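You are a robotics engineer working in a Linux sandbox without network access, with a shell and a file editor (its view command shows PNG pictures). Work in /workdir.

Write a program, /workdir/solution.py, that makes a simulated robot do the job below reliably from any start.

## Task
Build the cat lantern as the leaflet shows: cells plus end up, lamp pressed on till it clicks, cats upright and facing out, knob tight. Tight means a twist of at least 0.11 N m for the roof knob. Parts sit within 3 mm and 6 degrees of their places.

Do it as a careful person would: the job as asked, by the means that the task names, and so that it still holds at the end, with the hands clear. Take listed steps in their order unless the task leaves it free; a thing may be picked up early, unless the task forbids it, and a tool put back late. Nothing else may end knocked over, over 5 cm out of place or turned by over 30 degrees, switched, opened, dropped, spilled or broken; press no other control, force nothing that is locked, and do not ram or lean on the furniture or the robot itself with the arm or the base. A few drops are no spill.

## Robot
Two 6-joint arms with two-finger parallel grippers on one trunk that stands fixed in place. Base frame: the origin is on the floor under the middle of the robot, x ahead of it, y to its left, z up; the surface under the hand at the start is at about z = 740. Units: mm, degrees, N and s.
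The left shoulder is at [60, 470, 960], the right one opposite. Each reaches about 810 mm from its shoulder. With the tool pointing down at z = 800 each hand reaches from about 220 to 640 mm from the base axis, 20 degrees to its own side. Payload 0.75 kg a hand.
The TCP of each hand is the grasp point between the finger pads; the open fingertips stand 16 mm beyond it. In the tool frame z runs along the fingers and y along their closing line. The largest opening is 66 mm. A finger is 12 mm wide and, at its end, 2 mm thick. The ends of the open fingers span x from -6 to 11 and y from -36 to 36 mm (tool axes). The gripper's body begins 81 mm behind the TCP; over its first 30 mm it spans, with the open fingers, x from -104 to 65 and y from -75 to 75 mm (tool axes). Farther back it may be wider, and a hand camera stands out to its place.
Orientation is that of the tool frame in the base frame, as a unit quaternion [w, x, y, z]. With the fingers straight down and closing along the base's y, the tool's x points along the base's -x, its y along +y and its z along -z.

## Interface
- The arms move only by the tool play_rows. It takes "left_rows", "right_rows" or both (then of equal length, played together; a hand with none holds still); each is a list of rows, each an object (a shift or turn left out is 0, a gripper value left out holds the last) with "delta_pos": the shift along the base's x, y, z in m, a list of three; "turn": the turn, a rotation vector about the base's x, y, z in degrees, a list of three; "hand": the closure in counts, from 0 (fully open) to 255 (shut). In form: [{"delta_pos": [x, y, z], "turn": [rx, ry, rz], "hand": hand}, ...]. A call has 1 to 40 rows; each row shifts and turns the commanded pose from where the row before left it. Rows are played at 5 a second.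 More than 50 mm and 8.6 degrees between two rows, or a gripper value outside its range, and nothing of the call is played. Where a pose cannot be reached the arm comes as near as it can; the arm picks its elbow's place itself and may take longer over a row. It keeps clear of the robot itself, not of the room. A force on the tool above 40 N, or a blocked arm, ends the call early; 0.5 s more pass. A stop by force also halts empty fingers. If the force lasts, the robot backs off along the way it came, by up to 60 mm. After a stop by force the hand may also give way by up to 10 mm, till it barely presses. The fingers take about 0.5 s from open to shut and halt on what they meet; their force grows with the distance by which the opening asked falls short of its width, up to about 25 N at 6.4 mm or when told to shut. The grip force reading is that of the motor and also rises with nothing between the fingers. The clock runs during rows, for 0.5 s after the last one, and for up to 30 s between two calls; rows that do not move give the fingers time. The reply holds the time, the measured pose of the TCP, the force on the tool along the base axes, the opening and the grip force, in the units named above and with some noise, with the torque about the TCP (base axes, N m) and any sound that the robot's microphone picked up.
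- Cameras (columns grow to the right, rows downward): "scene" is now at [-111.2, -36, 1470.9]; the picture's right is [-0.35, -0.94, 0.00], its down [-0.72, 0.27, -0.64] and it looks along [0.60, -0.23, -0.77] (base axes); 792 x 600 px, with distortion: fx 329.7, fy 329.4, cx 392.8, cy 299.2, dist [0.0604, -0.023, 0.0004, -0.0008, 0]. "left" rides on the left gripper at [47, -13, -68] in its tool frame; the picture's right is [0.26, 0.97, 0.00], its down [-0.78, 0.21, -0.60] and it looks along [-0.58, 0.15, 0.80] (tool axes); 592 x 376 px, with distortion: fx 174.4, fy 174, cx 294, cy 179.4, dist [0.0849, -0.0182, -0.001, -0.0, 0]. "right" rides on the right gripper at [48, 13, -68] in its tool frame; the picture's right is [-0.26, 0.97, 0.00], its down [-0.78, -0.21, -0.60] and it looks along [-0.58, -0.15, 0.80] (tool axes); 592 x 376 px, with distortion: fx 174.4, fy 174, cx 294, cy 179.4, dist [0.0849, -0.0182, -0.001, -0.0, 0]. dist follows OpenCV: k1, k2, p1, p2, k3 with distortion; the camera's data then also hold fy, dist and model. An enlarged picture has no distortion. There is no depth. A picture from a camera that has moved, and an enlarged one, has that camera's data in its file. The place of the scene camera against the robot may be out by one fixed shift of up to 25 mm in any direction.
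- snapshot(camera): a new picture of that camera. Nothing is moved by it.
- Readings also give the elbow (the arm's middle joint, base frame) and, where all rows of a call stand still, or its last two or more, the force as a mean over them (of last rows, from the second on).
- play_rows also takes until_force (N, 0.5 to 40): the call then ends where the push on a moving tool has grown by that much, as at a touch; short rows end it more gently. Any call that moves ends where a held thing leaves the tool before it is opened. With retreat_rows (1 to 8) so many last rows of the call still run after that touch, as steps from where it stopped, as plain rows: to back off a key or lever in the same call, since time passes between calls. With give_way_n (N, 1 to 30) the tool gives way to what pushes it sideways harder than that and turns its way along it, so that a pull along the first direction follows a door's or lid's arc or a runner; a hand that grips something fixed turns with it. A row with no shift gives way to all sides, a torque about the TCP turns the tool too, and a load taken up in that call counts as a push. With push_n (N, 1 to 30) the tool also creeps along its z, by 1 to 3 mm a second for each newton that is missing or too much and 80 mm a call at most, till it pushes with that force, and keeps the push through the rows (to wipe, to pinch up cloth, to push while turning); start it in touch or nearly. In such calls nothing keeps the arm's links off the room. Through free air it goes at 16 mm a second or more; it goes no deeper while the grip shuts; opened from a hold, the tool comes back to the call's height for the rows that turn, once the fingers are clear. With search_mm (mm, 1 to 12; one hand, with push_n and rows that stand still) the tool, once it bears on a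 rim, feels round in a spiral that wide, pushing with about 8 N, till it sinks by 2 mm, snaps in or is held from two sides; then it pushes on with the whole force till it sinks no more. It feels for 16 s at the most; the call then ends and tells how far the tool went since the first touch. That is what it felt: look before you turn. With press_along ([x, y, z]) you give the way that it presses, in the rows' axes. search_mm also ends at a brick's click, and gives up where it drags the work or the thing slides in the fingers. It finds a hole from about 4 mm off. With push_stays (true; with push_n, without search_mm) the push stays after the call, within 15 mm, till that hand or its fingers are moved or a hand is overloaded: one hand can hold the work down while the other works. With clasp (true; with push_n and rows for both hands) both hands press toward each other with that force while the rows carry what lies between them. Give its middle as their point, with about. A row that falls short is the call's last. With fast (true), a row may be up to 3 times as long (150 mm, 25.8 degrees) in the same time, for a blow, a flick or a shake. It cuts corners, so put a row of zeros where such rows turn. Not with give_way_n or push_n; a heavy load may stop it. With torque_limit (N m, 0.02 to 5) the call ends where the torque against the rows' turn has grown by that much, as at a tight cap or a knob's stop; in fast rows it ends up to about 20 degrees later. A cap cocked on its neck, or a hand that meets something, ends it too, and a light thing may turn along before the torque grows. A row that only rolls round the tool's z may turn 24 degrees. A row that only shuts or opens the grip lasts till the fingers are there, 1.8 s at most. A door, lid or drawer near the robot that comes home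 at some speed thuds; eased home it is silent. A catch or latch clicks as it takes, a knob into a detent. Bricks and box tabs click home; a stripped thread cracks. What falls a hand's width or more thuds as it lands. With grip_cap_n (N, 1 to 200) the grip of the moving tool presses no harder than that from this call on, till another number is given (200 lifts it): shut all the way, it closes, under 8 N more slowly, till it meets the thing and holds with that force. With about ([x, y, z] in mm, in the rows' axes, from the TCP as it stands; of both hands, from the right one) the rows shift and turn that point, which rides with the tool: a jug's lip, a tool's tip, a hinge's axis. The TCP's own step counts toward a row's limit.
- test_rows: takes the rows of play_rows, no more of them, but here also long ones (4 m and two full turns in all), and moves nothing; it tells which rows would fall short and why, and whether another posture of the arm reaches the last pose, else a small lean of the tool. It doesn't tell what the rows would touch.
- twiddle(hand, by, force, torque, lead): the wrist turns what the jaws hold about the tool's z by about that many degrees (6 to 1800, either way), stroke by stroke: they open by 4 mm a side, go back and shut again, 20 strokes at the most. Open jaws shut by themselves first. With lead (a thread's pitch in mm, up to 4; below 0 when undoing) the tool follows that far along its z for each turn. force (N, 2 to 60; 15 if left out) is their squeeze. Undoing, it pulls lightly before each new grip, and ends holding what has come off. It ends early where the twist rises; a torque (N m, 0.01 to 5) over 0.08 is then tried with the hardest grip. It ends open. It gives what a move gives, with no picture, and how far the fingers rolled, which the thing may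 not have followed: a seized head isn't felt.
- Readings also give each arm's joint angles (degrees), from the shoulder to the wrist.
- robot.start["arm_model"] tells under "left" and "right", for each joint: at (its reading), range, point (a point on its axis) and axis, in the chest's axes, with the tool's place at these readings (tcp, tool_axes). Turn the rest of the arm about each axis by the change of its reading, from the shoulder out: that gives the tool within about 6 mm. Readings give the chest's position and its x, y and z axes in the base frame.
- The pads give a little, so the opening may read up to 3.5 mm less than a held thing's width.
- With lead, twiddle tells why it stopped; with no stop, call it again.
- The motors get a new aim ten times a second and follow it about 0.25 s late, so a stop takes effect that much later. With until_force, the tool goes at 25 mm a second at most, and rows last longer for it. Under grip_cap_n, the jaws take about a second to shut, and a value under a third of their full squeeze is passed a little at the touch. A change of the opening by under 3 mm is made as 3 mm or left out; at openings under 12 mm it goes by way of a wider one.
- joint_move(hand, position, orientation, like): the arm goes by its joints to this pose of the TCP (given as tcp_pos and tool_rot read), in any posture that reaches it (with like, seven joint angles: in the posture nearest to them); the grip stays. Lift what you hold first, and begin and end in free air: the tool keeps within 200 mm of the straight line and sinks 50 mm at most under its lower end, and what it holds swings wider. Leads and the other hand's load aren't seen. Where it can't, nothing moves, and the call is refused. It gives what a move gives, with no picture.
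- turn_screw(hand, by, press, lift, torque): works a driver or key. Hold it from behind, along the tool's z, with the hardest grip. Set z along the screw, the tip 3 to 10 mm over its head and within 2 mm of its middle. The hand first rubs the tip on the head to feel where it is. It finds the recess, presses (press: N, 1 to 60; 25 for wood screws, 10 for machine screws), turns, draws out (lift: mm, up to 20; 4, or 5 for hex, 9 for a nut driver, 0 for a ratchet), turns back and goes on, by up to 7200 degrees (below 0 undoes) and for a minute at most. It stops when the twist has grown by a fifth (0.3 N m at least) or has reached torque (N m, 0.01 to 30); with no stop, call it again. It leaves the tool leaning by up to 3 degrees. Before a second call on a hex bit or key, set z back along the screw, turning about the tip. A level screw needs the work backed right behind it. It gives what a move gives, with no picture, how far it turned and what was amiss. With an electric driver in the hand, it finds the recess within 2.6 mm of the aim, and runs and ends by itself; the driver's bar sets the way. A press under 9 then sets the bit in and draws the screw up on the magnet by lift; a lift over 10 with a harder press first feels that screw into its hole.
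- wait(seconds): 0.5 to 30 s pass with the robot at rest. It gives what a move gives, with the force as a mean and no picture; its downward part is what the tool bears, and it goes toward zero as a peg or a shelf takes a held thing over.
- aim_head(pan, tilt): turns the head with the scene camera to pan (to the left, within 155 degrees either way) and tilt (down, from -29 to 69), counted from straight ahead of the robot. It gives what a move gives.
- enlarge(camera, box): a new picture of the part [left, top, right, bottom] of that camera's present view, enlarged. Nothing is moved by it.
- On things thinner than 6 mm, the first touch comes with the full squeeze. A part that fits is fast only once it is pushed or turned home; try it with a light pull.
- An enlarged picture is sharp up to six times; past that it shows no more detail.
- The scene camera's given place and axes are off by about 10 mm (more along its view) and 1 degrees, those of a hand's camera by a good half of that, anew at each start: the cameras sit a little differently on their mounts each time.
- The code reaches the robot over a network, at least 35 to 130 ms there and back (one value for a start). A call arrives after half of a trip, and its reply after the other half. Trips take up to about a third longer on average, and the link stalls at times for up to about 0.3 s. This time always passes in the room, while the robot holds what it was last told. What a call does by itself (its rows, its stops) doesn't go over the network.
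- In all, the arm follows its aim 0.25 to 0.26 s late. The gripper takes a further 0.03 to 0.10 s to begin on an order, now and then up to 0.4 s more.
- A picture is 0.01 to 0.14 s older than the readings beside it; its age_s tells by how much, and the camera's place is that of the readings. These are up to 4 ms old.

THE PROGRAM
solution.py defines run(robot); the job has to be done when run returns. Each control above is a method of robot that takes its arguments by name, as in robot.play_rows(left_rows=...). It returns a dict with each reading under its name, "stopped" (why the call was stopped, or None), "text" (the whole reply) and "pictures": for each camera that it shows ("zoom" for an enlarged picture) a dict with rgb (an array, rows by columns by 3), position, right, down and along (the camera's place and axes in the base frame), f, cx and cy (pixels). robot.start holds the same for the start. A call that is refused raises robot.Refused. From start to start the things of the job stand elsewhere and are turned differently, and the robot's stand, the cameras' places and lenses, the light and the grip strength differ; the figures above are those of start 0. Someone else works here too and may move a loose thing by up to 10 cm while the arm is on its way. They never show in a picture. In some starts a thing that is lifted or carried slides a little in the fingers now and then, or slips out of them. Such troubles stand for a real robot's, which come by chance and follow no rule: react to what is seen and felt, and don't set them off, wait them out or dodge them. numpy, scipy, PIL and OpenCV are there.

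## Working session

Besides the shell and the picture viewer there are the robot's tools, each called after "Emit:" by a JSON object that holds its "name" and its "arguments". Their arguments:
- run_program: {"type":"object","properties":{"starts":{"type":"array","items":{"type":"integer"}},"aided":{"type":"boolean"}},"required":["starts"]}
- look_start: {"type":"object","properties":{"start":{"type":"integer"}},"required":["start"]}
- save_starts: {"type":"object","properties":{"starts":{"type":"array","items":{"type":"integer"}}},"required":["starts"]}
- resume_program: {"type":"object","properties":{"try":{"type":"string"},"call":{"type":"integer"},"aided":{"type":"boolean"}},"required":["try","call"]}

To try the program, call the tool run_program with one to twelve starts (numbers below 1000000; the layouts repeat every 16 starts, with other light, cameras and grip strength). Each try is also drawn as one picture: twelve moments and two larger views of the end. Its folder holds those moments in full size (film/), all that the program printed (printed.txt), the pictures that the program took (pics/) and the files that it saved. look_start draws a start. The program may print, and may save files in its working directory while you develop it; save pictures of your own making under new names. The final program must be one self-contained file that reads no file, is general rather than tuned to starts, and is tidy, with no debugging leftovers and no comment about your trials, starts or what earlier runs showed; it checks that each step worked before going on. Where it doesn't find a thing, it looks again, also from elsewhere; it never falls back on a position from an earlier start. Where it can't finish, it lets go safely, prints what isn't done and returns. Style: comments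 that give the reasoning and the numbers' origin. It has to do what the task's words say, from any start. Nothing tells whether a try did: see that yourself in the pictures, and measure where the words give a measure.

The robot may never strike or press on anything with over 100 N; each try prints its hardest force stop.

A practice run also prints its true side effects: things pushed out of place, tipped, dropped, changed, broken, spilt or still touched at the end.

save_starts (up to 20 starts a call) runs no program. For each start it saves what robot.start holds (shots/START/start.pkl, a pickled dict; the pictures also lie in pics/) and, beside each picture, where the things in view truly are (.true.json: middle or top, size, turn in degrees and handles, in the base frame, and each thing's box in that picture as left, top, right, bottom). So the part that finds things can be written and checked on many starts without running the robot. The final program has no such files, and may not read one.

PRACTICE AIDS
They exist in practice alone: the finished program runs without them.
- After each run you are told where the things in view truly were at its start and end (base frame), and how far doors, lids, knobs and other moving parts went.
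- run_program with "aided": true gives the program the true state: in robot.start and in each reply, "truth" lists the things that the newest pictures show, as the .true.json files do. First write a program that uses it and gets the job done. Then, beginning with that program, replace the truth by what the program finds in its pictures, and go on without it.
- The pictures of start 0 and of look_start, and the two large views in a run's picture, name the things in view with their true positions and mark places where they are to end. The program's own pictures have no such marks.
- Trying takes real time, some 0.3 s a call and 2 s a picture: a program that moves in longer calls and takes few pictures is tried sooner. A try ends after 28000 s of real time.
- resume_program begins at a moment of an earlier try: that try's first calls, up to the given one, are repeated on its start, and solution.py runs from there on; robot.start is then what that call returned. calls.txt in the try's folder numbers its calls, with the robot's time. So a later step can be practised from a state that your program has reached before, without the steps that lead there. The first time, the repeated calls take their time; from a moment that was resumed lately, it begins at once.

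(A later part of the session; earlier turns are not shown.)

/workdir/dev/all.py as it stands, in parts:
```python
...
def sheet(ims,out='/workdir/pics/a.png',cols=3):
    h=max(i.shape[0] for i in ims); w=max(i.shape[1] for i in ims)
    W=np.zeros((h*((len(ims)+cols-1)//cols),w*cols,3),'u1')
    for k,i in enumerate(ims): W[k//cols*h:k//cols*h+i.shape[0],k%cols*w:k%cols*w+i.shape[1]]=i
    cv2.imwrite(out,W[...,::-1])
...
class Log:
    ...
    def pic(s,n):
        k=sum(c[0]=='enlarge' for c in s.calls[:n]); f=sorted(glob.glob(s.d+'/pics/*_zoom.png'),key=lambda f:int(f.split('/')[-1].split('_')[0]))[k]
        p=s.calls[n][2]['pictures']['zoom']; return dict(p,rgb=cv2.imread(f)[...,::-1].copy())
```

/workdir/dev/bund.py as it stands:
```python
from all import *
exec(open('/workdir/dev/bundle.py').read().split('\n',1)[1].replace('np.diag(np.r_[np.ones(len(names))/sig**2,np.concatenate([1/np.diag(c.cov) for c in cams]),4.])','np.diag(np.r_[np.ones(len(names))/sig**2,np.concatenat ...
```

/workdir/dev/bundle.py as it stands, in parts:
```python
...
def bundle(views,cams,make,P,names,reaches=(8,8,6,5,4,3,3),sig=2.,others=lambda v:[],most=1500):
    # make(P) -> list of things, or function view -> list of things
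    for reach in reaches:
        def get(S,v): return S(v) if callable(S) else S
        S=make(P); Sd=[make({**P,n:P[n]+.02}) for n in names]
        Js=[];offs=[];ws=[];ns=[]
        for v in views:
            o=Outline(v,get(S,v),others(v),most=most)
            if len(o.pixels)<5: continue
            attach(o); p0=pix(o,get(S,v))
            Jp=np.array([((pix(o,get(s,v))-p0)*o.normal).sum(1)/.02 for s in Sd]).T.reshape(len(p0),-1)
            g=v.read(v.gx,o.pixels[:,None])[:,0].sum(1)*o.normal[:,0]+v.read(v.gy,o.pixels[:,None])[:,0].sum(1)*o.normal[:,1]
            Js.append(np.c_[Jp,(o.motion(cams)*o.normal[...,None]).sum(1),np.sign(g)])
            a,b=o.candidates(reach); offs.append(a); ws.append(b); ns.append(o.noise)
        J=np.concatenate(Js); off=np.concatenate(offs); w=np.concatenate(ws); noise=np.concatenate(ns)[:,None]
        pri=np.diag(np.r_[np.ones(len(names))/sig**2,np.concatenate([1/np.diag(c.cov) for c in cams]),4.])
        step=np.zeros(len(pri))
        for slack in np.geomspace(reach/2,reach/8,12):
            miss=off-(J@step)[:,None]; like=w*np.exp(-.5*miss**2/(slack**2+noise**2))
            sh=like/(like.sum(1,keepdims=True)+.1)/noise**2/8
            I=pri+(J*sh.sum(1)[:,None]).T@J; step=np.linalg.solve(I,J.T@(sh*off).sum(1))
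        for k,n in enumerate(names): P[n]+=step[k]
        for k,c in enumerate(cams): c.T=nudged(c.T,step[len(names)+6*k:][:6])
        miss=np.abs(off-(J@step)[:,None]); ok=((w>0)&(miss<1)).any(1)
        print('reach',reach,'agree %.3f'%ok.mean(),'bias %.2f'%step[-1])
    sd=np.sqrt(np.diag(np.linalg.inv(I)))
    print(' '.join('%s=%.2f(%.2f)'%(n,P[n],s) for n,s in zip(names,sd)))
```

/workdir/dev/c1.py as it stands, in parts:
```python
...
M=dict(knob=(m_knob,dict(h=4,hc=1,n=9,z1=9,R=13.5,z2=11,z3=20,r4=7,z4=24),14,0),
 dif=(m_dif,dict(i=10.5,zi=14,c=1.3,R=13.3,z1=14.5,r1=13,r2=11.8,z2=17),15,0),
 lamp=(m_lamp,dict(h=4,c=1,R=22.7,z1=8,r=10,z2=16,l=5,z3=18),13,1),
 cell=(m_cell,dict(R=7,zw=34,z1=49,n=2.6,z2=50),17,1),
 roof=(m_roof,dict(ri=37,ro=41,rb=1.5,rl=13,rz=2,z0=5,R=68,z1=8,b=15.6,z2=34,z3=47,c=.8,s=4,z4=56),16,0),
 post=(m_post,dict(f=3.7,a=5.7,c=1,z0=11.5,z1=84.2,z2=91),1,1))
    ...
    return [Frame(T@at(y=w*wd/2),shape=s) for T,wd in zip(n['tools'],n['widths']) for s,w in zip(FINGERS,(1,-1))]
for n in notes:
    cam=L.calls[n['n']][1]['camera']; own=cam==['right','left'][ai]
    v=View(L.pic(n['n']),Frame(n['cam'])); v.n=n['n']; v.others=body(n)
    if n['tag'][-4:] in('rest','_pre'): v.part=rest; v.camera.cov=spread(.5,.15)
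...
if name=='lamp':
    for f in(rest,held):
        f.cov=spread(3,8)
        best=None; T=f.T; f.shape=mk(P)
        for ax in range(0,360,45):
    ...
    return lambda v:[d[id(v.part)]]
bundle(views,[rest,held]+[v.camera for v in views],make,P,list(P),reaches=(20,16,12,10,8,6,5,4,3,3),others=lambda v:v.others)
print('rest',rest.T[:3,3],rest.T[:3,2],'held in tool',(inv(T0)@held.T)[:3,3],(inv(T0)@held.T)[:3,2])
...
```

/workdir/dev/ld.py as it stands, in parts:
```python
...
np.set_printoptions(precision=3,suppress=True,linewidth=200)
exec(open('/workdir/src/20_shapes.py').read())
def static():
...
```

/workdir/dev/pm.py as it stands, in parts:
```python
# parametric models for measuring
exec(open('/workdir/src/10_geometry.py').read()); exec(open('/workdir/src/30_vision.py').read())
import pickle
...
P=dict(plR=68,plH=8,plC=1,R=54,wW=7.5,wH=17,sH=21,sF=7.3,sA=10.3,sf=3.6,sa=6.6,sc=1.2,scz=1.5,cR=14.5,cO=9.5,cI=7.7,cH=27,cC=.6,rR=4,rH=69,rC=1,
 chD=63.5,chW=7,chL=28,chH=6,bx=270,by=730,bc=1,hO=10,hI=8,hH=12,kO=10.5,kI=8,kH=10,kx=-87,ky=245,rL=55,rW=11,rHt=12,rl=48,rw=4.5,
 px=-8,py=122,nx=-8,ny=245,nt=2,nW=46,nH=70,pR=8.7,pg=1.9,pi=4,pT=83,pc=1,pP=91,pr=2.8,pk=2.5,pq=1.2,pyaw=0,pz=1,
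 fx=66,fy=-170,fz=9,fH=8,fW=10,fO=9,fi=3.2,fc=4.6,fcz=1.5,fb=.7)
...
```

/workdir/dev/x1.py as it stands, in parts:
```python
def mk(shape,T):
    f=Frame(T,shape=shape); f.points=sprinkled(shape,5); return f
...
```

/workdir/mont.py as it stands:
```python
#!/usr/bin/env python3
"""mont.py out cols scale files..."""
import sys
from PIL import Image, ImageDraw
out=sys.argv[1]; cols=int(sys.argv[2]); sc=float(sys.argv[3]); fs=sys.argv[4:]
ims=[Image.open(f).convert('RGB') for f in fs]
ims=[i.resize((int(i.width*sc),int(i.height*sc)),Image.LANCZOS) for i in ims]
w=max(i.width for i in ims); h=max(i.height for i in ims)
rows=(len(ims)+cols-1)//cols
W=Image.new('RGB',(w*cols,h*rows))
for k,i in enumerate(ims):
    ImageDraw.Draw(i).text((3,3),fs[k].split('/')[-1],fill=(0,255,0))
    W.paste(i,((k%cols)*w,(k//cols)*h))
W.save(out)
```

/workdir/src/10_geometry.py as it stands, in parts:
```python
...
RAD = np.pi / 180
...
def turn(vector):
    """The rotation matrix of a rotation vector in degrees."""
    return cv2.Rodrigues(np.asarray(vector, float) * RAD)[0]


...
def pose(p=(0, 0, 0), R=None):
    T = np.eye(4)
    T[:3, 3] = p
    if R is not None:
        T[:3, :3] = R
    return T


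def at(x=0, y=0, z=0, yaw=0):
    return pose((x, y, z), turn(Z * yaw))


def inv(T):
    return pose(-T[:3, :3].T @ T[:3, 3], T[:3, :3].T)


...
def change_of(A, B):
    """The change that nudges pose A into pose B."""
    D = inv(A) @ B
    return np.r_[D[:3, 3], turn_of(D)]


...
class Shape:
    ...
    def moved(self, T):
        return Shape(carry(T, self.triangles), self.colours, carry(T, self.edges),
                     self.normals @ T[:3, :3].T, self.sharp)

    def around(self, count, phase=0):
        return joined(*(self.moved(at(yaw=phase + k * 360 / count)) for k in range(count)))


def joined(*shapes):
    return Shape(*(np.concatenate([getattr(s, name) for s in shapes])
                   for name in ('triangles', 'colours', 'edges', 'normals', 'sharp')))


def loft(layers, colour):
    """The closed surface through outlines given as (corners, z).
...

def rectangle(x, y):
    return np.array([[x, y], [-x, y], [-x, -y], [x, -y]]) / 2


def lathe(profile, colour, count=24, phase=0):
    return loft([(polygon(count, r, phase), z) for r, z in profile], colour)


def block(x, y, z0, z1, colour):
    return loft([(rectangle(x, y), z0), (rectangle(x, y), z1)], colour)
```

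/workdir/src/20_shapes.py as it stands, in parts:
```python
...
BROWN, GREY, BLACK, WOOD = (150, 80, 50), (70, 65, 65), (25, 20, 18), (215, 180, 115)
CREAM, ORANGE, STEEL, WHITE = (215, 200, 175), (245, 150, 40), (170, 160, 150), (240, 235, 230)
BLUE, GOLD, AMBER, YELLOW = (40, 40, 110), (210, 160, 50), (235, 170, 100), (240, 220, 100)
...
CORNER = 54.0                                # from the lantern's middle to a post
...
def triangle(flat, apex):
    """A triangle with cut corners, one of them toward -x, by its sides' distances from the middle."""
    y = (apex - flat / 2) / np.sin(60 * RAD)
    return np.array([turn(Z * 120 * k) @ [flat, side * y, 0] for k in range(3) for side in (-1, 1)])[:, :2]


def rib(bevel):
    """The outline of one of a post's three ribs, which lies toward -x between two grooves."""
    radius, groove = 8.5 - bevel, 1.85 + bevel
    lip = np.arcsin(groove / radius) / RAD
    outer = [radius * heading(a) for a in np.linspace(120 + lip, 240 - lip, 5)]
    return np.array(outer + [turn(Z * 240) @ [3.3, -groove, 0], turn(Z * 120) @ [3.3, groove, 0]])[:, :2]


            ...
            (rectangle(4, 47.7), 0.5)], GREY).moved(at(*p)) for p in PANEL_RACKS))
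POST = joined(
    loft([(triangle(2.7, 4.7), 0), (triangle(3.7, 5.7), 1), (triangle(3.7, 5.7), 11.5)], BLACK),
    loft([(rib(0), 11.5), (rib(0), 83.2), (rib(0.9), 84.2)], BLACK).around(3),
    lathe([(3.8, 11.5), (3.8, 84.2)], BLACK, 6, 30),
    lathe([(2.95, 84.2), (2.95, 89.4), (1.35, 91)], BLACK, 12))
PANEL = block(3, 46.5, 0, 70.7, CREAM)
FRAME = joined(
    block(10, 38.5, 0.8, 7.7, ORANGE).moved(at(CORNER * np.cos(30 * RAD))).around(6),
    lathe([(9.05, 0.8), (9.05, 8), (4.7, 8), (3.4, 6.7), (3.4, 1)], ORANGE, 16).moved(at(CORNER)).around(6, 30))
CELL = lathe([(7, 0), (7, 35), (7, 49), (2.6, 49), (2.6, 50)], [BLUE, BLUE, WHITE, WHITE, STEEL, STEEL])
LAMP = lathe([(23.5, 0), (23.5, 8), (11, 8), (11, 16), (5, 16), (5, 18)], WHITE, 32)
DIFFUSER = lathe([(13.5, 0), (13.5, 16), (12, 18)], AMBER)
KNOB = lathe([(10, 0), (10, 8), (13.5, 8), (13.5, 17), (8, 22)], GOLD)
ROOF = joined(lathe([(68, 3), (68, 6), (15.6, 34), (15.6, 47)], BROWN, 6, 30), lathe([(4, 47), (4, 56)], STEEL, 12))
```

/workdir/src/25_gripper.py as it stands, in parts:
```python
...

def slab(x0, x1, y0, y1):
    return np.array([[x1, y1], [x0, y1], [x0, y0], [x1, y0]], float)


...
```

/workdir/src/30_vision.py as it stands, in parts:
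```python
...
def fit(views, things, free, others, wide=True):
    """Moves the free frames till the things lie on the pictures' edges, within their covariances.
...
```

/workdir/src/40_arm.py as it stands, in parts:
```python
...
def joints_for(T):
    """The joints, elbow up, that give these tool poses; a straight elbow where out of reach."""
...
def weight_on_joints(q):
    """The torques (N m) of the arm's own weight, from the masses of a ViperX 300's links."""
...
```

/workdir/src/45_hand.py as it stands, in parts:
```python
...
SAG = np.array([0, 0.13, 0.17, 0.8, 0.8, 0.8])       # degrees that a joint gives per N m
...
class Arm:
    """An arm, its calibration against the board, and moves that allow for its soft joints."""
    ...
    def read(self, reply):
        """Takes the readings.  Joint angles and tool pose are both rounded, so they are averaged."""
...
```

```bash
cd /workdir/dev && python - <<'E'
s=open('bundle.py').read()
s=s.replace("    for reach in reaches:\n","    P0=dict(P); T0=[c.T for c in cams]\n    for reach in reaches:\n")
s=s.replace("step=np.linalg.solve(I,J.T@(sh*off).sum(1))","step=np.linalg.solve(I,J.T@(sh*off).sum(1)-pri@np.r_[[P[n]-P0[n] for n in names],np.ravel([change_of(a,c.T) for a,c in zip(T0,cams)]),0])")
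open('bundle.py','w').write(s)
s=open('c1.py').read()
s=s.replace("dict(i=10.5,zi=14,c=1.3,R=13.3,z1=14.5,r1=13,r2=11.8,z2=17)","dict(i=10.5,zi=14,c=1.3,R=13.5,z1=15,r1=12.9,r2=12.3,z2=18)")
s=s.replace("dict(ri=37,ro=41,rb=1.5,rl=13,rz=2,z0=5,R=68,z1=8,b=15.6,z2=34,z3=47,c=.8,s=4,z4=56)","dict(ri=38.4,ro=41.3,rb=1.5,rl=15.5,rz=2,z0=6,R=68,z1=9,b=16,z2=34,z3=47,c=.8,s=4,z4=56)")
s=s.replace("dict(h=4,c=1,R=22.7,z1=8,r=10,z2=16,l=5,z3=18)","dict(h=4.2,c=1.1,R=22.75,z1=8.8,r=10,z2=17.5,l=5,z3=19.4)")
s=s.replace("dict(R=7,zw=34,z1=49,n=2.6,z2=50)","dict(R=7,zw=34,z1=49,n=2.6,z2=50)")
s=s.replace("make,P,list(P),reaches=(20,16,12,10,8,6,5,4,3,3)","make,P,[k for k in P if k not in dict(dif=['R','zi','z2'],cell=['R'],lamp=['R'],roof=['R','z4'],post=['z2']).get(name,[])],sig=.6,reaches=(10,8,6,5,4,3,3)")
s=s.replace("for n in notes:\n","for n in notes:\n    if name=='lamp' and n['n']>188: continue\n")
s=s.replace("for f in(rest,held):\n    f.shape=mk(P)\n","for f in(rest,held):\n    f.shape=mk(P); fit([v for v in views if v.part is f and v.camera.cov[0,0]<1],[f],[f],[])\n")
open('c1.py','w').write(s)
E
for n in dif cell lamp roof post; do echo $n; python c1.py $n | tail -3; cp ../pics/a.png ../pics/f_$n.png; done; python ../mont.py ../pics/a.png 1 .7 ../pics/f_dif.png ../pics/f_lamp.png ../pics/f_roof.png
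```

```text
dif
reach 3 agree 0.747 bias -0.09
i=10.55(0.03) c=0.92(0.03) z1=15.09(0.04) r1=13.49(0.02) r2=12.42(0.02)
rest [-124.29  -18.64   -0.1 ] [-0. -0.  1.] held in tool [ 4.34  0.2  22.05] [-0.01 -0.   -1.  ]
cell
reach 3 agree 0.733 bias -0.31
zw=34.19(0.10) z1=49.53(0.11) n=2.68(0.02) z2=50.10(0.12)
rest [-103.1    91.96    0.04] [0. 0. 1.] held in tool [ 3.   -0.15 46.42] [ 0.01  0.   -1.  ]
lamp
reach 3 agree 0.800 bias -0.36
h=4.21(0.06) c=1.07(0.07) z1=8.93(0.06) r=10.00(0.02) z2=18.59(0.12) l=4.91(0.02) z3=20.53(0.15)
rest [-137.29  344.49    0.43] [-0.58 -0.    0.82] held in tool [ 0.99  1.5  18.1 ] [ 0.51 -0.29 -0.81]
roof
reach 3 agree 0.822 bias 0.00
ri=38.21(0.04) ro=41.38(0.10) rb=0.36(0.10) rl=15.04(0.06) rz=2.10(0.54) z0=6.76(0.05) z1=9.28(0.05) b=15.99(0.03) z2=33.86(0.07) z3=46.97(0.06) c=0.06(0.05) s=3.78(0.05)
rest [ -54.56 -334.12    0.26] [-0.  0.  1.] held in tool [ 2.33  0.04 54.86] [ 0.  0. -1.]
post
reach 3 agree 0.627 bias -0.15
f=3.94(0.04) a=5.93(0.05) c=0.04(0.06) z0=11.22(0.12) z1=83.96(0.08)
rest [ -8.   122.09   1.  ] [0. 0. 1.] held in tool [ 2.81  0.04 82.24] [ 0.02  0.   -1.  ]
```

View /workdir/pics/a.png

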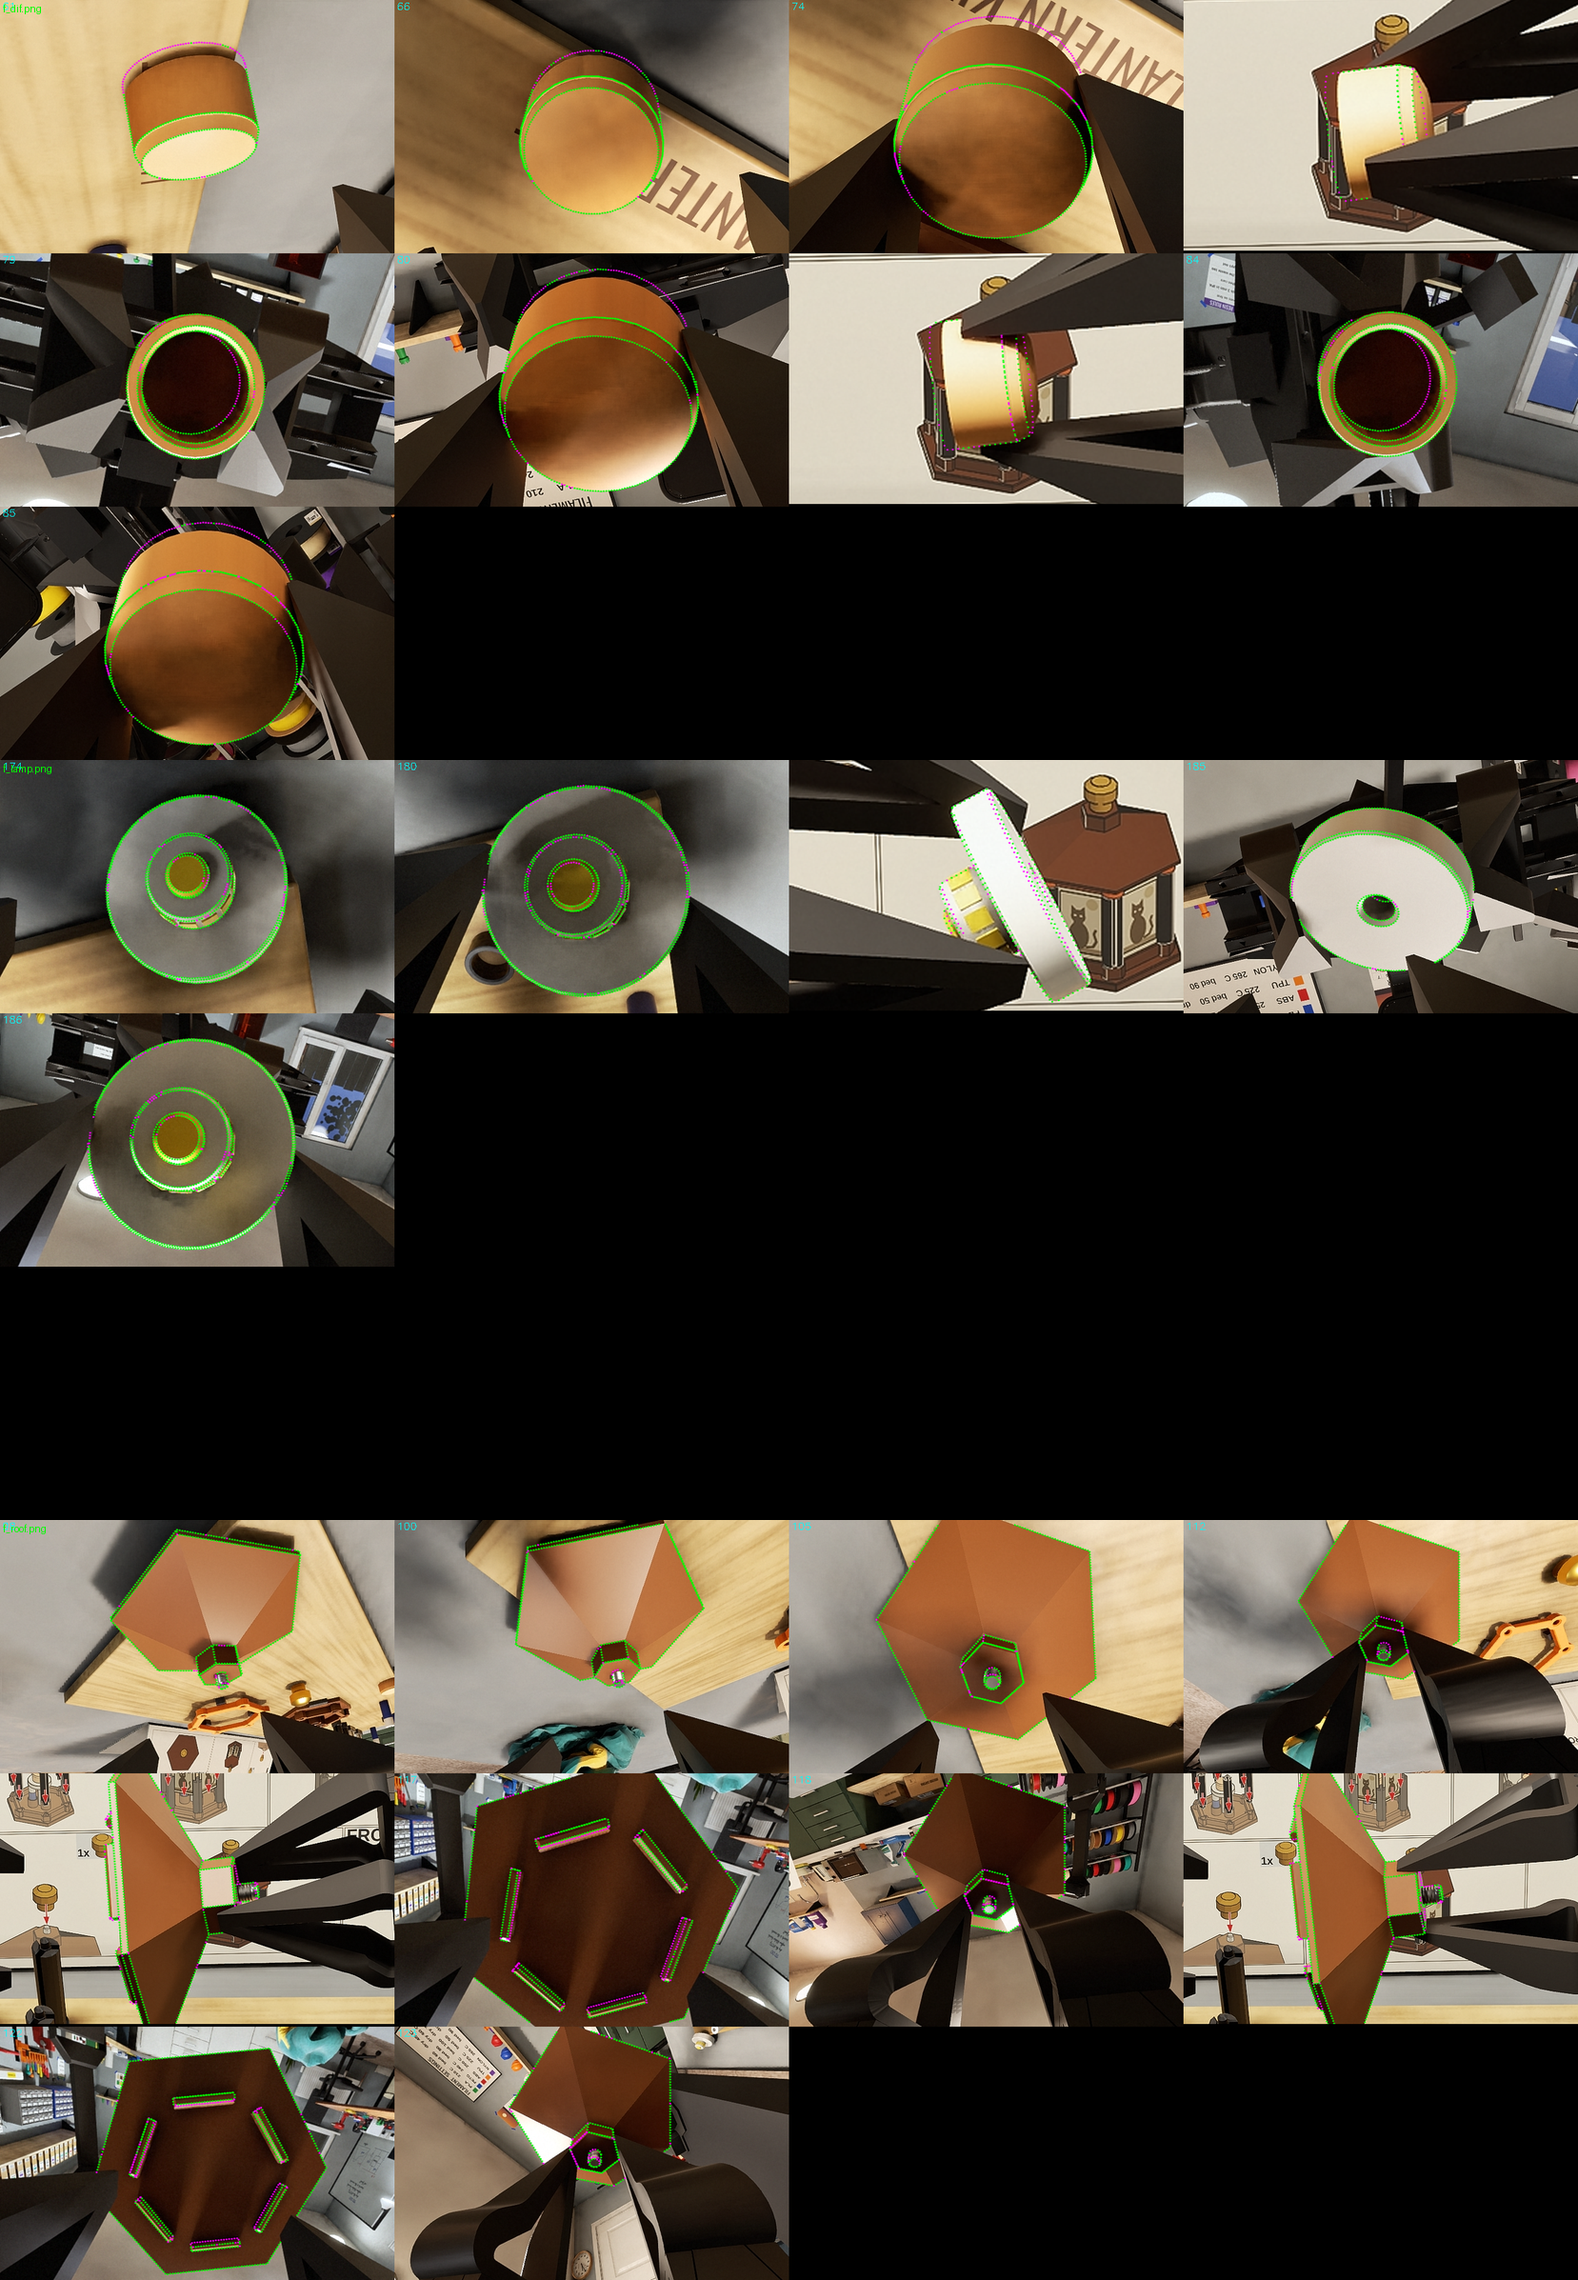

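```bash
cd /workdir/dev && cat > j1.py <<'E'
from all import *
L=Log('007')
class R0: start=L.start
# rebuild commanded joints per call
data={}
for side in('right','left'):
    a=Arm(R0,side); sh=inv(a.shoulder)
    # commanded start pose: exactly straight down; position unknown by a shift -> estimated as in Arm
    sent=a.sent.copy(); rec=[]
    tprev=0
    for n,(name,k,r) in enumerate(L.calls):
        if n==0: continue
        a.read(r); cmds=[]
        if name=='play_rows' and side+'_rows' in k:
            for row in k[side+'_rows']:
                sent=pose(sent[:3,3]+np.array(row.get('delta_pos',[0,0,0]))*1000,turn(row.get('turn',[0,0,0]))@sent[:3,:3]); cmds.append(joints_for(sent))
        rec.append(dict(n=n,name=name,t0=tprev,t=r['t'],cmds=np.array(cmds),q=a.q.copy(),cmd=joints_for(sent),f=a.force.copy(),stopped=r['stopped'],w=a.width)); tprev=r['t']
    data[side]=rec
pickle.dump(data,open('j1.pkl','wb'))
for side in('right','left'):
  rec=data[side]
  for p,r in zip(rec,rec[1:]):
    if (28<r['n']<75 and side=='right') or (236<r['n']<285 and side=='left'):
        e=r['cmd']-r['q']+SAG*weight_on_joints(r['q'])
        print(r['n'],r['name'][:4],len(r['cmds']),'%.1f'%(r['t']-r['t0']),'dq',r['q']-p['q'],'e',e,'pk',(r['cmds'][-2]-r['cmd']) if len(r['cmds'])>2 else '')
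E
python j1.py
```

```text
Traceback (most recent call last):
  File "/workdir/dev/j1.py", line 13, in <module>
    a.read(r); cmds=[]
    ~~~~~~^^^
  File "/workdir/src/45_hand.py", line 46, in read
    q = np.delete(reply[self.side + '_joint angles'], 2) * np.array([-self.sign, 1, 1] * 2)
                  ~~~~~^^^^^^^^^^^^^^^^^^^^^^^^^^^^^
KeyError: 'right_joint angles'
```

```bash
cd /workdir/dev && sed -i "s/        if n==0: continue/        if n==0: continue\n        if 'left_joint angles' not in r: tprev=r.get('t',tprev); continue/" j1.py && python j1.py; python - <<'E'
from all import *
L=Log('007'); print(L.calls[28][2].keys()); print(L.calls[28][2]['text']); print(L.calls[27][2]['text'])
E
```

```text
29 play 30 6.8 dq [  46.51   -3.66    0.31 -157.96   -6.53  263.79] e [-0.07 -0.43  0.28 -0.4  -0.22  0.18] pk [-0.12  0.47 -0.41 -0.1  -0.16  0.11]
31 play 1 1.1 dq [-0.05 -0.01 -0.   -0.31 -0.09  0.5 ] e [-0.02 -0.41  0.29 -0.09 -0.13 -0.31] pk 
32 play 16 3.9 dq [ -21.05    9.21  -29.68   76.52   17.87 -127.29] e [-0.23 -0.23  0.14  0.19 -0.19 -0.24] pk [-0.12  0.43 -0.31  0.13  0.27 -0.12]
34 play 6 2.2 dq [ 0.05  4.68  0.93  0.13 -5.89  0.2 ] e [ 0.16 -0.13  0.28  0.34 -0.17 -0.13] pk [ 0.15  0.45  0.3   0.23 -0.22  0.2 ]
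35 play 4 1.5 dq [ 0.29  0.84  0.38  0.48 -0.8  -0.39] e [ 0.04 -0.12  0.07  0.06 -0.27  0.22] pk [ 0.21  0.47  0.34  0.31 -0.24 -0.19]
36 play 4 1.4 dq [-0.02  0.08 -0.25 -0.   -0.07 -0.01] e [ 0.07 -0.16  0.24  0.01 -0.27  0.4 ] pk [ 0.11  0.49 -0.31 -0.29 -0.26  0.13]
37 play 4 1.4 dq [ 0.2  -0.    0.01 -0.39  0.    1.  ] e [-0.13 -0.16  0.29  0.35 -0.3  -0.42] pk [ 0.19 -0.08  0.29 -0.31 -0.28  0.19]
38 play 1 1.0 dq [ 0.01 -0.01  0.05  0.01 -0.24  0.  ] e [-0.14 -0.15  0.24  0.34 -0.06 -0.42] pk 
39 play 7 2.0 dq [ 0.03 -2.47 -0.5   0.02  3.41  0.02] e [ 0.   -0.83  0.25  0.21 -0.07 -0.16] pk [-0.   -0.49 -0.31  0.04  0.29 -0.02]
40 play 6 1.8 dq [ 0.06 -4.74 -0.97  0.07  5.34 -0.03] e [-0.06 -0.46 -0.09  0.16  0.04 -0.16] pk [-0.08 -0.62 -0.3   0.03  0.33 -0.1 ]
43 play 19 4.8 dq [  -2.18  -12.29    9.76  107.21   -5.91 -125.69] e [-0.03 -0.28 -0.09 -0.3   0.27  0.26] pk [-0.22 -0.61  0.37  0.25 -0.35 -0.11]
44 play 0 6.4 dq [ 0.05 -0.11  0.03  0.01 -0.09  0.02] e [-0.08 -0.17 -0.12 -0.31  0.36  0.24] pk 
48 play 40 9.1 dq [ -0.07   0.02  -0.12   0.01   0.62 289.89] e [-0.05 -0.05 -0.1  -0.62 -0.06  0.66] pk [0. 0. 0. 0. 0. 0.]
49 play 2 1.0 dq [-0.01  0.01 -0.01  0.   -0.   -0.  ] e [-0.04 -0.09 -0.08 -0.61 -0.08  0.56] pk 
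53 play 0 6.8 dq [ 0.02 -0.01 -0.01 -0.02 -0.02  0.01] e [-0.06 -0.07 -0.07 -0.59 -0.06  0.55] pk 
54 play 36 7.9 dq [   2.21   13.79   -9.48 -107.59    3.76 -163.82] e [-0.12 -0.06  0.13  0.25 -0.34 -0.1 ] pk [ 0.12  0.57 -0.34 -0.15  0.24 -0.2 ]
55 play 6 1.9 dq [-0.16  5.2   1.09  0.35 -6.09 -0.51] e [ 0.04 -0.25  0.21  0.05 -0.18  0.2 ] pk [-0.23  0.63  0.31  0.1  -0.29 -0.29]
56 play 5 1.6 dq [ 0.2   0.66  0.06 -0.19 -0.83  0.31] e [-0.12 -0.29  0.29  0.21 -0.22 -0.06] pk [ 0.22  0.62  0.34 -0.1  -0.35  0.27]
57 play 1 1.0 dq [-0.01 -0.    0.01 -0.    0.   -0.  ] e [-0.11 -0.28  0.28  0.21 -0.23 -0.06] pk 
58 play 7 2.0 dq [ 0.05 -5.74 -1.38  0.01  7.42  0.  ] e [-0.08 -0.57  0.28  0.18 -0.19  0.  ] pk [ 0.07 -0.61 -0.37  0.04  0.35 -0.06]
60 play 21 5.1 dq [  -3.41   -0.09   18.93   76.94  -12.49 -129.29] e [-0.12 -0.21 -0.02 -0.24  0.3  -0.04] pk [-0.19  0.67  0.36  0.1  -0.34 -0.22]
62 play 1 0.9 dq [ 0.01 -0.01 -0.02 -0.01  0.01 -0.11] e [-0.13 -0.2  -0.01 -0.23  0.29  0.06] pk 
63 play 19 4.5 dq [ 21.88   8.51 -32.57 -76.67  17.9  147.47] e [-0.02 -0.37  0.29  0.06 -0.39 -0.05] pk [ 0.2   0.71 -0.3  -0.1   0.25  0.24]
64 play 4 1.4 dq [ 0.01  0.   -0.03 -0.18 -0.12 -0.08] e [ 0.   -0.4   0.43  0.32 -0.52  0.01] pk [ 0.22 -0.7   0.26  0.1  -0.16 -0.19]
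65 play 4 1.4 dq [-0.01  0.02  0.08  0.48 -0.32 -0.03] e [ 0.04 -0.46  0.47  0.01 -0.4   0.04] pk [ 0.23 -0.71  0.31  0.16 -0.23  0.19]
67 play 6 2.0 dq [ 0.01  4.24  0.94 -0.15 -5.3  -0.06] e [ 0.01 -0.43  0.48  0.07 -0.3   0.05] pk [ 0.03  0.73  0.34 -0.13 -0.23  0.08]
68 play 4 1.4 dq [ 0.    0.4   0.46 -0.2  -0.84  0.18] e [ 0.   -0.15  0.12  0.26 -0.17 -0.13] pk [-0.02  0.73  0.35 -0.04 -0.22  0.23]
69 play 4 1.4 dq [-0.04  0.31 -0.29  0.1   0.23  0.02] e [ 0.04 -0.31  0.23  0.16 -0.32 -0.2 ] pk [-0.04  0.78 -0.28  0.13  0.19 -0.21]
70 play 4 1.4 dq [ 0.01 -0.05 -0.11  0.06 -0.31 -0.41] e [ 0.03 -0.28  0.32  0.14 -0.04  0.14] pk [ 0.13 -0.52 -0.22  0.15 -0.17 -0.24]
71 play 1 1.5 dq [-0.01 -0.01 -0.    0.01  0.1  -0.01] e [ 0.04 -0.27  0.32  0.13 -0.14  0.15] pk 
72 play 7 2.0 dq [ 0.03 -2.72 -0.57 -0.1   3.43  0.01] e [-0.02 -0.37  0.38  0.24 -0.34 -0.  ] pk [ 0.   -0.78 -0.29  0.    0.12 -0.  ]
73 play 6 1.8 dq [ 0.02 -3.54 -1.07  0.01  4.74  0.2 ] e [-0.04 -0.43  0.24  0.23 -0.35 -0.2 ] pk [-0.09 -0.79 -0.26  0.15  0.11 -0.02]
237 play 1 1.4 dq [ 0.01  0.01 -0.02  0.    0.06  0.  ] e [-0.03  0.38 -0.39 -0.12 -0.1   0.19] pk 
238 play 7 2.0 dq [ 0.01 -5.06 -1.74  0.01  6.7   0.01] e [-0.01  0.49 -0.71 -0.12  0.13  0.27] pk [-0.   -0.82 -0.33 -0.    0.19  0.  ]
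240 play 1 1.4 dq [-0.02 -0.02 -0.3   0.06  0.39 -0.02] e [ 0.01  0.52 -0.41 -0.18 -0.26  0.29] pk 
241 play 8 2.4 dq [ 11.12   3.87 -12.71  -0.06   9.49  11.31] e [ 0.08  0.19 -0.13 -0.19 -0.42  0.26] pk [ 0.12  0.78 -0.4  -0.06  0.25  0.14]
243 play 6 2.0 dq [ 0.05  2.49  3.14  0.02 -6.1  -0.18] e [ 0.05  0.43 -0.21 -0.21 -0.23  0.41] pk [ 0.09  0.74  0.31 -0.17 -0.17 -0.06]
244 play 4 1.4 dq [ 0.04  0.69  0.38 -0.2  -0.91  0.17] e [ 0.01  0.31 -0.21 -0.06 -0.16  0.23] pk [ 0.01  0.76  0.33 -0.19 -0.17  0.13]
245 play 1 1.0 dq [-0.01 -0.    0.    0.06  0.   -0.01] e [ 0.01  0.31 -0.21 -0.12 -0.16  0.24] pk 
246 play 7 2.0 dq [ 0.01 -2.   -1.13  0.07  3.28 -0.02] e [ 0.04  0.35 -0.65 -0.17  0.07  0.26] pk [ 0.   -0.75 -0.34  0.    0.15 -0.01]
247 play 6 1.9 dq [-0.02 -2.23 -3.3   0.07  5.34 -0.01] e [ 0.06  0.28 -0.53 -0.24  0.13  0.27] pk [-0.01 -0.75 -0.42 -0.14  0.2   0.01]
250 play 22 5.3 dq [   6.62  -21.56   38.15 -106.81  -25.49  114.37] e [-0.07  0.64 -0.33  0.07  0.28  0.15] pk [ 0.13 -0.76  0.44 -0.17 -0.24  0.13]
251 play 0 6.5 dq [-0.04 -0.07  0.05 -0.01 -0.04 -0.03] e [-0.03  0.71 -0.38  0.08  0.32  0.18] pk 
255 play 40 9.1 dq [   0.14    0.51    0.05   -0.38    0.65 -289.6 ] e [-0.23  0.44 -0.32  0.56 -0.2  -0.39] pk [0. 0. 0. 0. 0. 0.]
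256 play 2 1.0 dq [-0.   -0.    0.    0.03  0.01 -0.1 ] e [-0.23  0.39 -0.34  0.53 -0.22 -0.18] pk 
260 play 0 6.8 dq [-0.03 -0.06  0.07 -0.01 -0.03  0.01] e [-0.2   0.45 -0.41  0.55 -0.19 -0.18] pk 
261 play 39 8.5 dq [ -6.58  22.38 -37.63 107.28  23.3  175.29] e [-0.11  0.15  0.21 -0.23 -0.34  0.07] pk [-0.11  0.69 -0.47  0.13  0.19  0.18]
262 play 5 1.6 dq [-0.07  1.45  2.61 -0.2  -4.15  0.38] e [-0.1   0.42 -0.   -0.16 -0.44 -0.26] pk [-0.13  0.63  0.35 -0.1  -0.11  0.2 ]
263 play 4 1.4 dq [ 0.02  0.17  0.09  0.02 -0.28 -0.47] e [-0.13  0.33 -0.06 -0.19 -0.34  0.05] pk [-0.08  0.65  0.36 -0.06 -0.18 -0.14]
264 play 4 1.4 dq [-0.01 -0.03  0.04  0.01 -0.15  0.3 ] e [-0.12  0.33 -0.11 -0.21 -0.22 -0.16] pk [-0.13 -0.56 -0.19 -0.1  -0.19  0.11]
265 play 4 1.4 dq [-0.   -0.   -0.02 -0.06  0.09 -0.01] e [-0.14  0.33 -0.09 -0.18 -0.26 -0.22] pk [-0.11 -0.17 -0.36 -0.12  0.17 -0.1 ]
266 play 4 1.4 dq [-0.06  0.01  0.01  0.01  0.1  -0.47] e [-0.08  0.32 -0.12 -0.19 -0.35  0.19] pk [-0.1  -0.16 -0.32 -0.01  0.03 -0.12]
267 play 8 2.2 dq [-0.02  1.27  1.14  0.03 -2.6   0.39] e [-0.07  0.51 -0.19 -0.23 -0.28 -0.  ] pk [ 0.02  0.64  0.37 -0.02 -0.17  0.1 ]
268 play 1 1.4 dq [ 0.01 -0.01  0.04  0.01 -0.04  0.  ] e [-0.08  0.52 -0.22 -0.23 -0.24 -0.01] pk 
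269 play 7 2.0 dq [ 0.   -3.3  -3.42  0.18  7.23 -0.02] e [-0.1   0.04 -0.27 -0.36 -0.25  0.03] pk [ 0.01 -0.67 -0.34  0.    0.17 -0.  ]
271 play 1 1.1 dq [-0.01 -0.   -0.04 -0.1   0.01  0.01] e [-0.1   0.04 -0.23 -0.25 -0.26  0.02] pk 
272 play 10 2.7 dq [ 21.02 -21.19  37.82   0.08 -17.61  50.62] e [-0.42  0.66 -0.21 -0.32 -0.05  0.04] pk [ 0.14 -0.76  0.37 -0.01 -0.18  0.1 ]
273 play 4 1.4 dq [-0.28  0.43 -0.   -0.    0.22  0.2 ] e [-0.32  0.48 -0.22 -0.31 -0.16 -0.15] pk [-0.1   0.67 -0.07 -0.12  0.14  0.06]
274 play 4 1.4 dq [-0.03  0.01 -0.02 -0.03 -0.01 -0.12] e [-0.32  0.47 -0.2  -0.36 -0.16 -0.02] pk [-0.09  0.23 -0.04 -0.14 -0.04 -0.11]
276 play 6 1.9 dq [-0.03  4.73  1.88 -0.09 -6.61  0.13] e [-0.26  0.4  -0.06 -0.33 -0.22 -0.14] pk [ 0.02  0.67  0.36 -0.16 -0.13 -0.02]
277 play 4 1.5 dq [ 0.02  0.86  0.32 -0.09 -1.17 -0.03] e [-0.28  0.26 -0.05 -0.25 -0.1  -0.12] pk [ 0.09  0.66  0.39 -0.06 -0.15 -0.12]
278 play 4 1.4 dq [ 0.08 -0.22  0.37  0.02 -0.12  0.09] e [-0.36  0.39 -0.38 -0.26  0.07 -0.27] pk [ 0.04 -0.62  0.41  0.17  0.13 -0.14]
279 play 4 1.3 dq [ 0.    0.01 -0.09 -0.01  0.31  0.  ] e [-0.36  0.4  -0.45 -0.22 -0.12 -0.39] pk [-0.11  0.61 -0.35  0.18  0.17 -0.18]
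280 play 1 1.0 dq [-0.09  0.01 -0.05  0.24  0.07 -0.59] e [-0.27  0.39 -0.4  -0.46 -0.19  0.21] pk 
281 play 7 2.1 dq [-0.03 -3.08 -1.33 -0.02  4.36 -0.  ] e [-0.3   0.38 -0.22 -0.24 -0.16 -0.27] pk [ 0.   -0.62 -0.39 -0.01  0.15  0.03]
282 play 6 1.7 dq [-0.   -3.72 -2.21 -0.01  5.88  0.01] e [-0.29  0.27 -0.26 -0.24  0.06 -0.26] pk [ 0.06 -0.62 -0.36  0.    0.14  0.11]
dict_keys(['stopped', 'text', '6.03 times; it has an f, cx and cy of its own', 'pictures'])
6.03 times; it has an f, cx and cy of its own
t: 81.5
left_tcp_pos: [294.0, 491.0, 1071.7]
left_tool_rot: [0.089, -0.003, 0.996, 0.003]
left_ft_force: [-1.4, 0.4, -0.7]
left_torque: [-0.01, 0.01, -0.02]
left_gripper_width: 66.0
left_finger_force: 0.1
left_joint angles: [-5.7, -30.3, 0.0, 116.6, 0.7, 83.5, -5.4]
left_elbow: [-38.9, 460.1, 1249.1]
right_tcp_pos: [350.1, -228.1, 817.2]
right_tool_rot: [-0.284, 0.664, -0.642, -0.258]
right_ft_force: [-0.1, 0.0, 0.1]
right_torque: [-0.13, -0.07, 0.06]
right_gripper_width: 66.0
right_finger_force: 0.1
right_joint angles: [19.3, 20.1, 0.0, 131.3, 80.1, 42.1, -141.9]
right_elbow: [210.1, -417.1, 1220.9]
right joints allow a turn about the tool's z of: [310.0, -30.0]
chest position: [0.1, 0.0, 959.9]
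chest axes: [[1.0, 0.0, 0.0], [0.0, 1.0, 0.0], [0.0, 0.0, 1.0]]
head pan, tilt: [0.0, 50.0]
```

```bash
cd /workdir && python - <<'E'
s=open('src/20_shapes.py').read()
a=s.index("POST = joined(")
s=s[:a]+'''POST = joined(
    loft([(triangle(3.9, 5.9), 0), (triangle(3.9, 5.9), 11.2)], BLACK),
    loft([(rib(0), 11.2), (rib(0), 83), (rib(0.9), 84)], BLACK).around(3),
    lathe([(3.8, 11.2), (3.8, 84)], BLACK, 6, 30),
    lathe([(2.95, 84), (2.95, 89.3), (1.35, 90.9)], BLACK, 12))
PANEL = block(3, 46.5, 0, 70.7, CREAM)
FRAME = joined(
    block(10, 38.5, 0.8, 7.7, ORANGE).moved(at(CORNER * np.cos(30 * RAD))).around(6),
    lathe([(3.4, 1.3), (4.7, 0), (9.05, 0), (9.05, 8), (4.7, 8), (3.4, 6.7), (3.4, 1.3)], ORANGE, 16)
    .moved(at(CORNER)).around(6, 30))
CELL = lathe([(6.3, 0), (7, 0.8), (7, 34.2), (7, 48.7), (6.2, 49.5), (2.7, 49.5), (2.7, 50.1)],
             [BLUE] * 3 + [WHITE] * 3 + [STEEL] * 2)
LAMP = lathe([(4.2, 8), (4.2, 1.1), (5.3, 0), (22.75, 0), (22.75, 8.9), (10, 8.9), (10, 18.4), (4.9, 18.6), (4.9, 20.2)],
             [WHITE] * 8 + [YELLOW] * 2, 32)
DIFFUSER = lathe([(10.5, 14), (10.5, 1), (11.5, 0), (13.5, 0), (13.5, 13.5), (12.35, 16.2), (3, 17.8)], AMBER, 32)
KNOB = lathe([(4.3, 9), (4.3, 0.8), (5.1, 0), (9.2, 0), (9.2, 9.6), (13.4, 12.4), (13.4, 22.6), (9.6, 25.9), (4, 26.8)], GOLD)
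ROOF = joined(
    loft([(slab(38.2, 40.2, -15, 15), 0), (slab(38.2, 41.4, -15, 15), 2), (slab(38.2, 41.4, -15, 15), 6.8)], BROWN).around(6),
    lathe([(68, 6.8), (68, 9.3), (16, 33.9), (16, 47)], BROWN, 6, 30),
    lathe([(3.8, 47), (3.8, 56)], STEEL, 12))
'''
open('src/20_shapes.py','w').write(s)
g=open('src/25_gripper.py').read()
a=g.index("def slab"); b=g.index("def box")
slab=g[a:b]; open('src/25_gripper.py','w').write(g[:a]+g[b:])
t=open('src/10_geometry.py').read()
t=t.replace("def rectangle(x, y):\n    return np.array([[x, y], [-x, y], [-x, -y], [x, -y]]) / 2\n\n\n",slab+"def rectangle(x, y):\n    return slab(-x / 2, x / 2, -y / 2, y / 2)\n\n\n")
open('src/10_geometry.py','w').write(t)
E
cd dev && python - <<'E'
from all import *
L=Log('007')
ims=[]
for n,(cx,cy,r) in ((257,(0,0,0)),(252,(0,0,0))):
    im=L.pic(n)['rgb']; ims.append(im)
a=ims[0][250:370,480:600]; b=ims[1][260:380,490:610]; c=L.pic(253)['rgb'][150:290,210:350]; d=L.pic(258)['rgb'][150:290,210:350]
sheet([(255*(cv2.resize(i,(480,480),interpolation=cv2.INTER_CUBIC)/255.)**.5).astype('u1') for i in(a,b,c,d)],cols=4)
E
cd .. && python mont.py pics/b.png 4 .6 shots/{0..15}/pics/000_scene.png
```

```text
(no output)
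```

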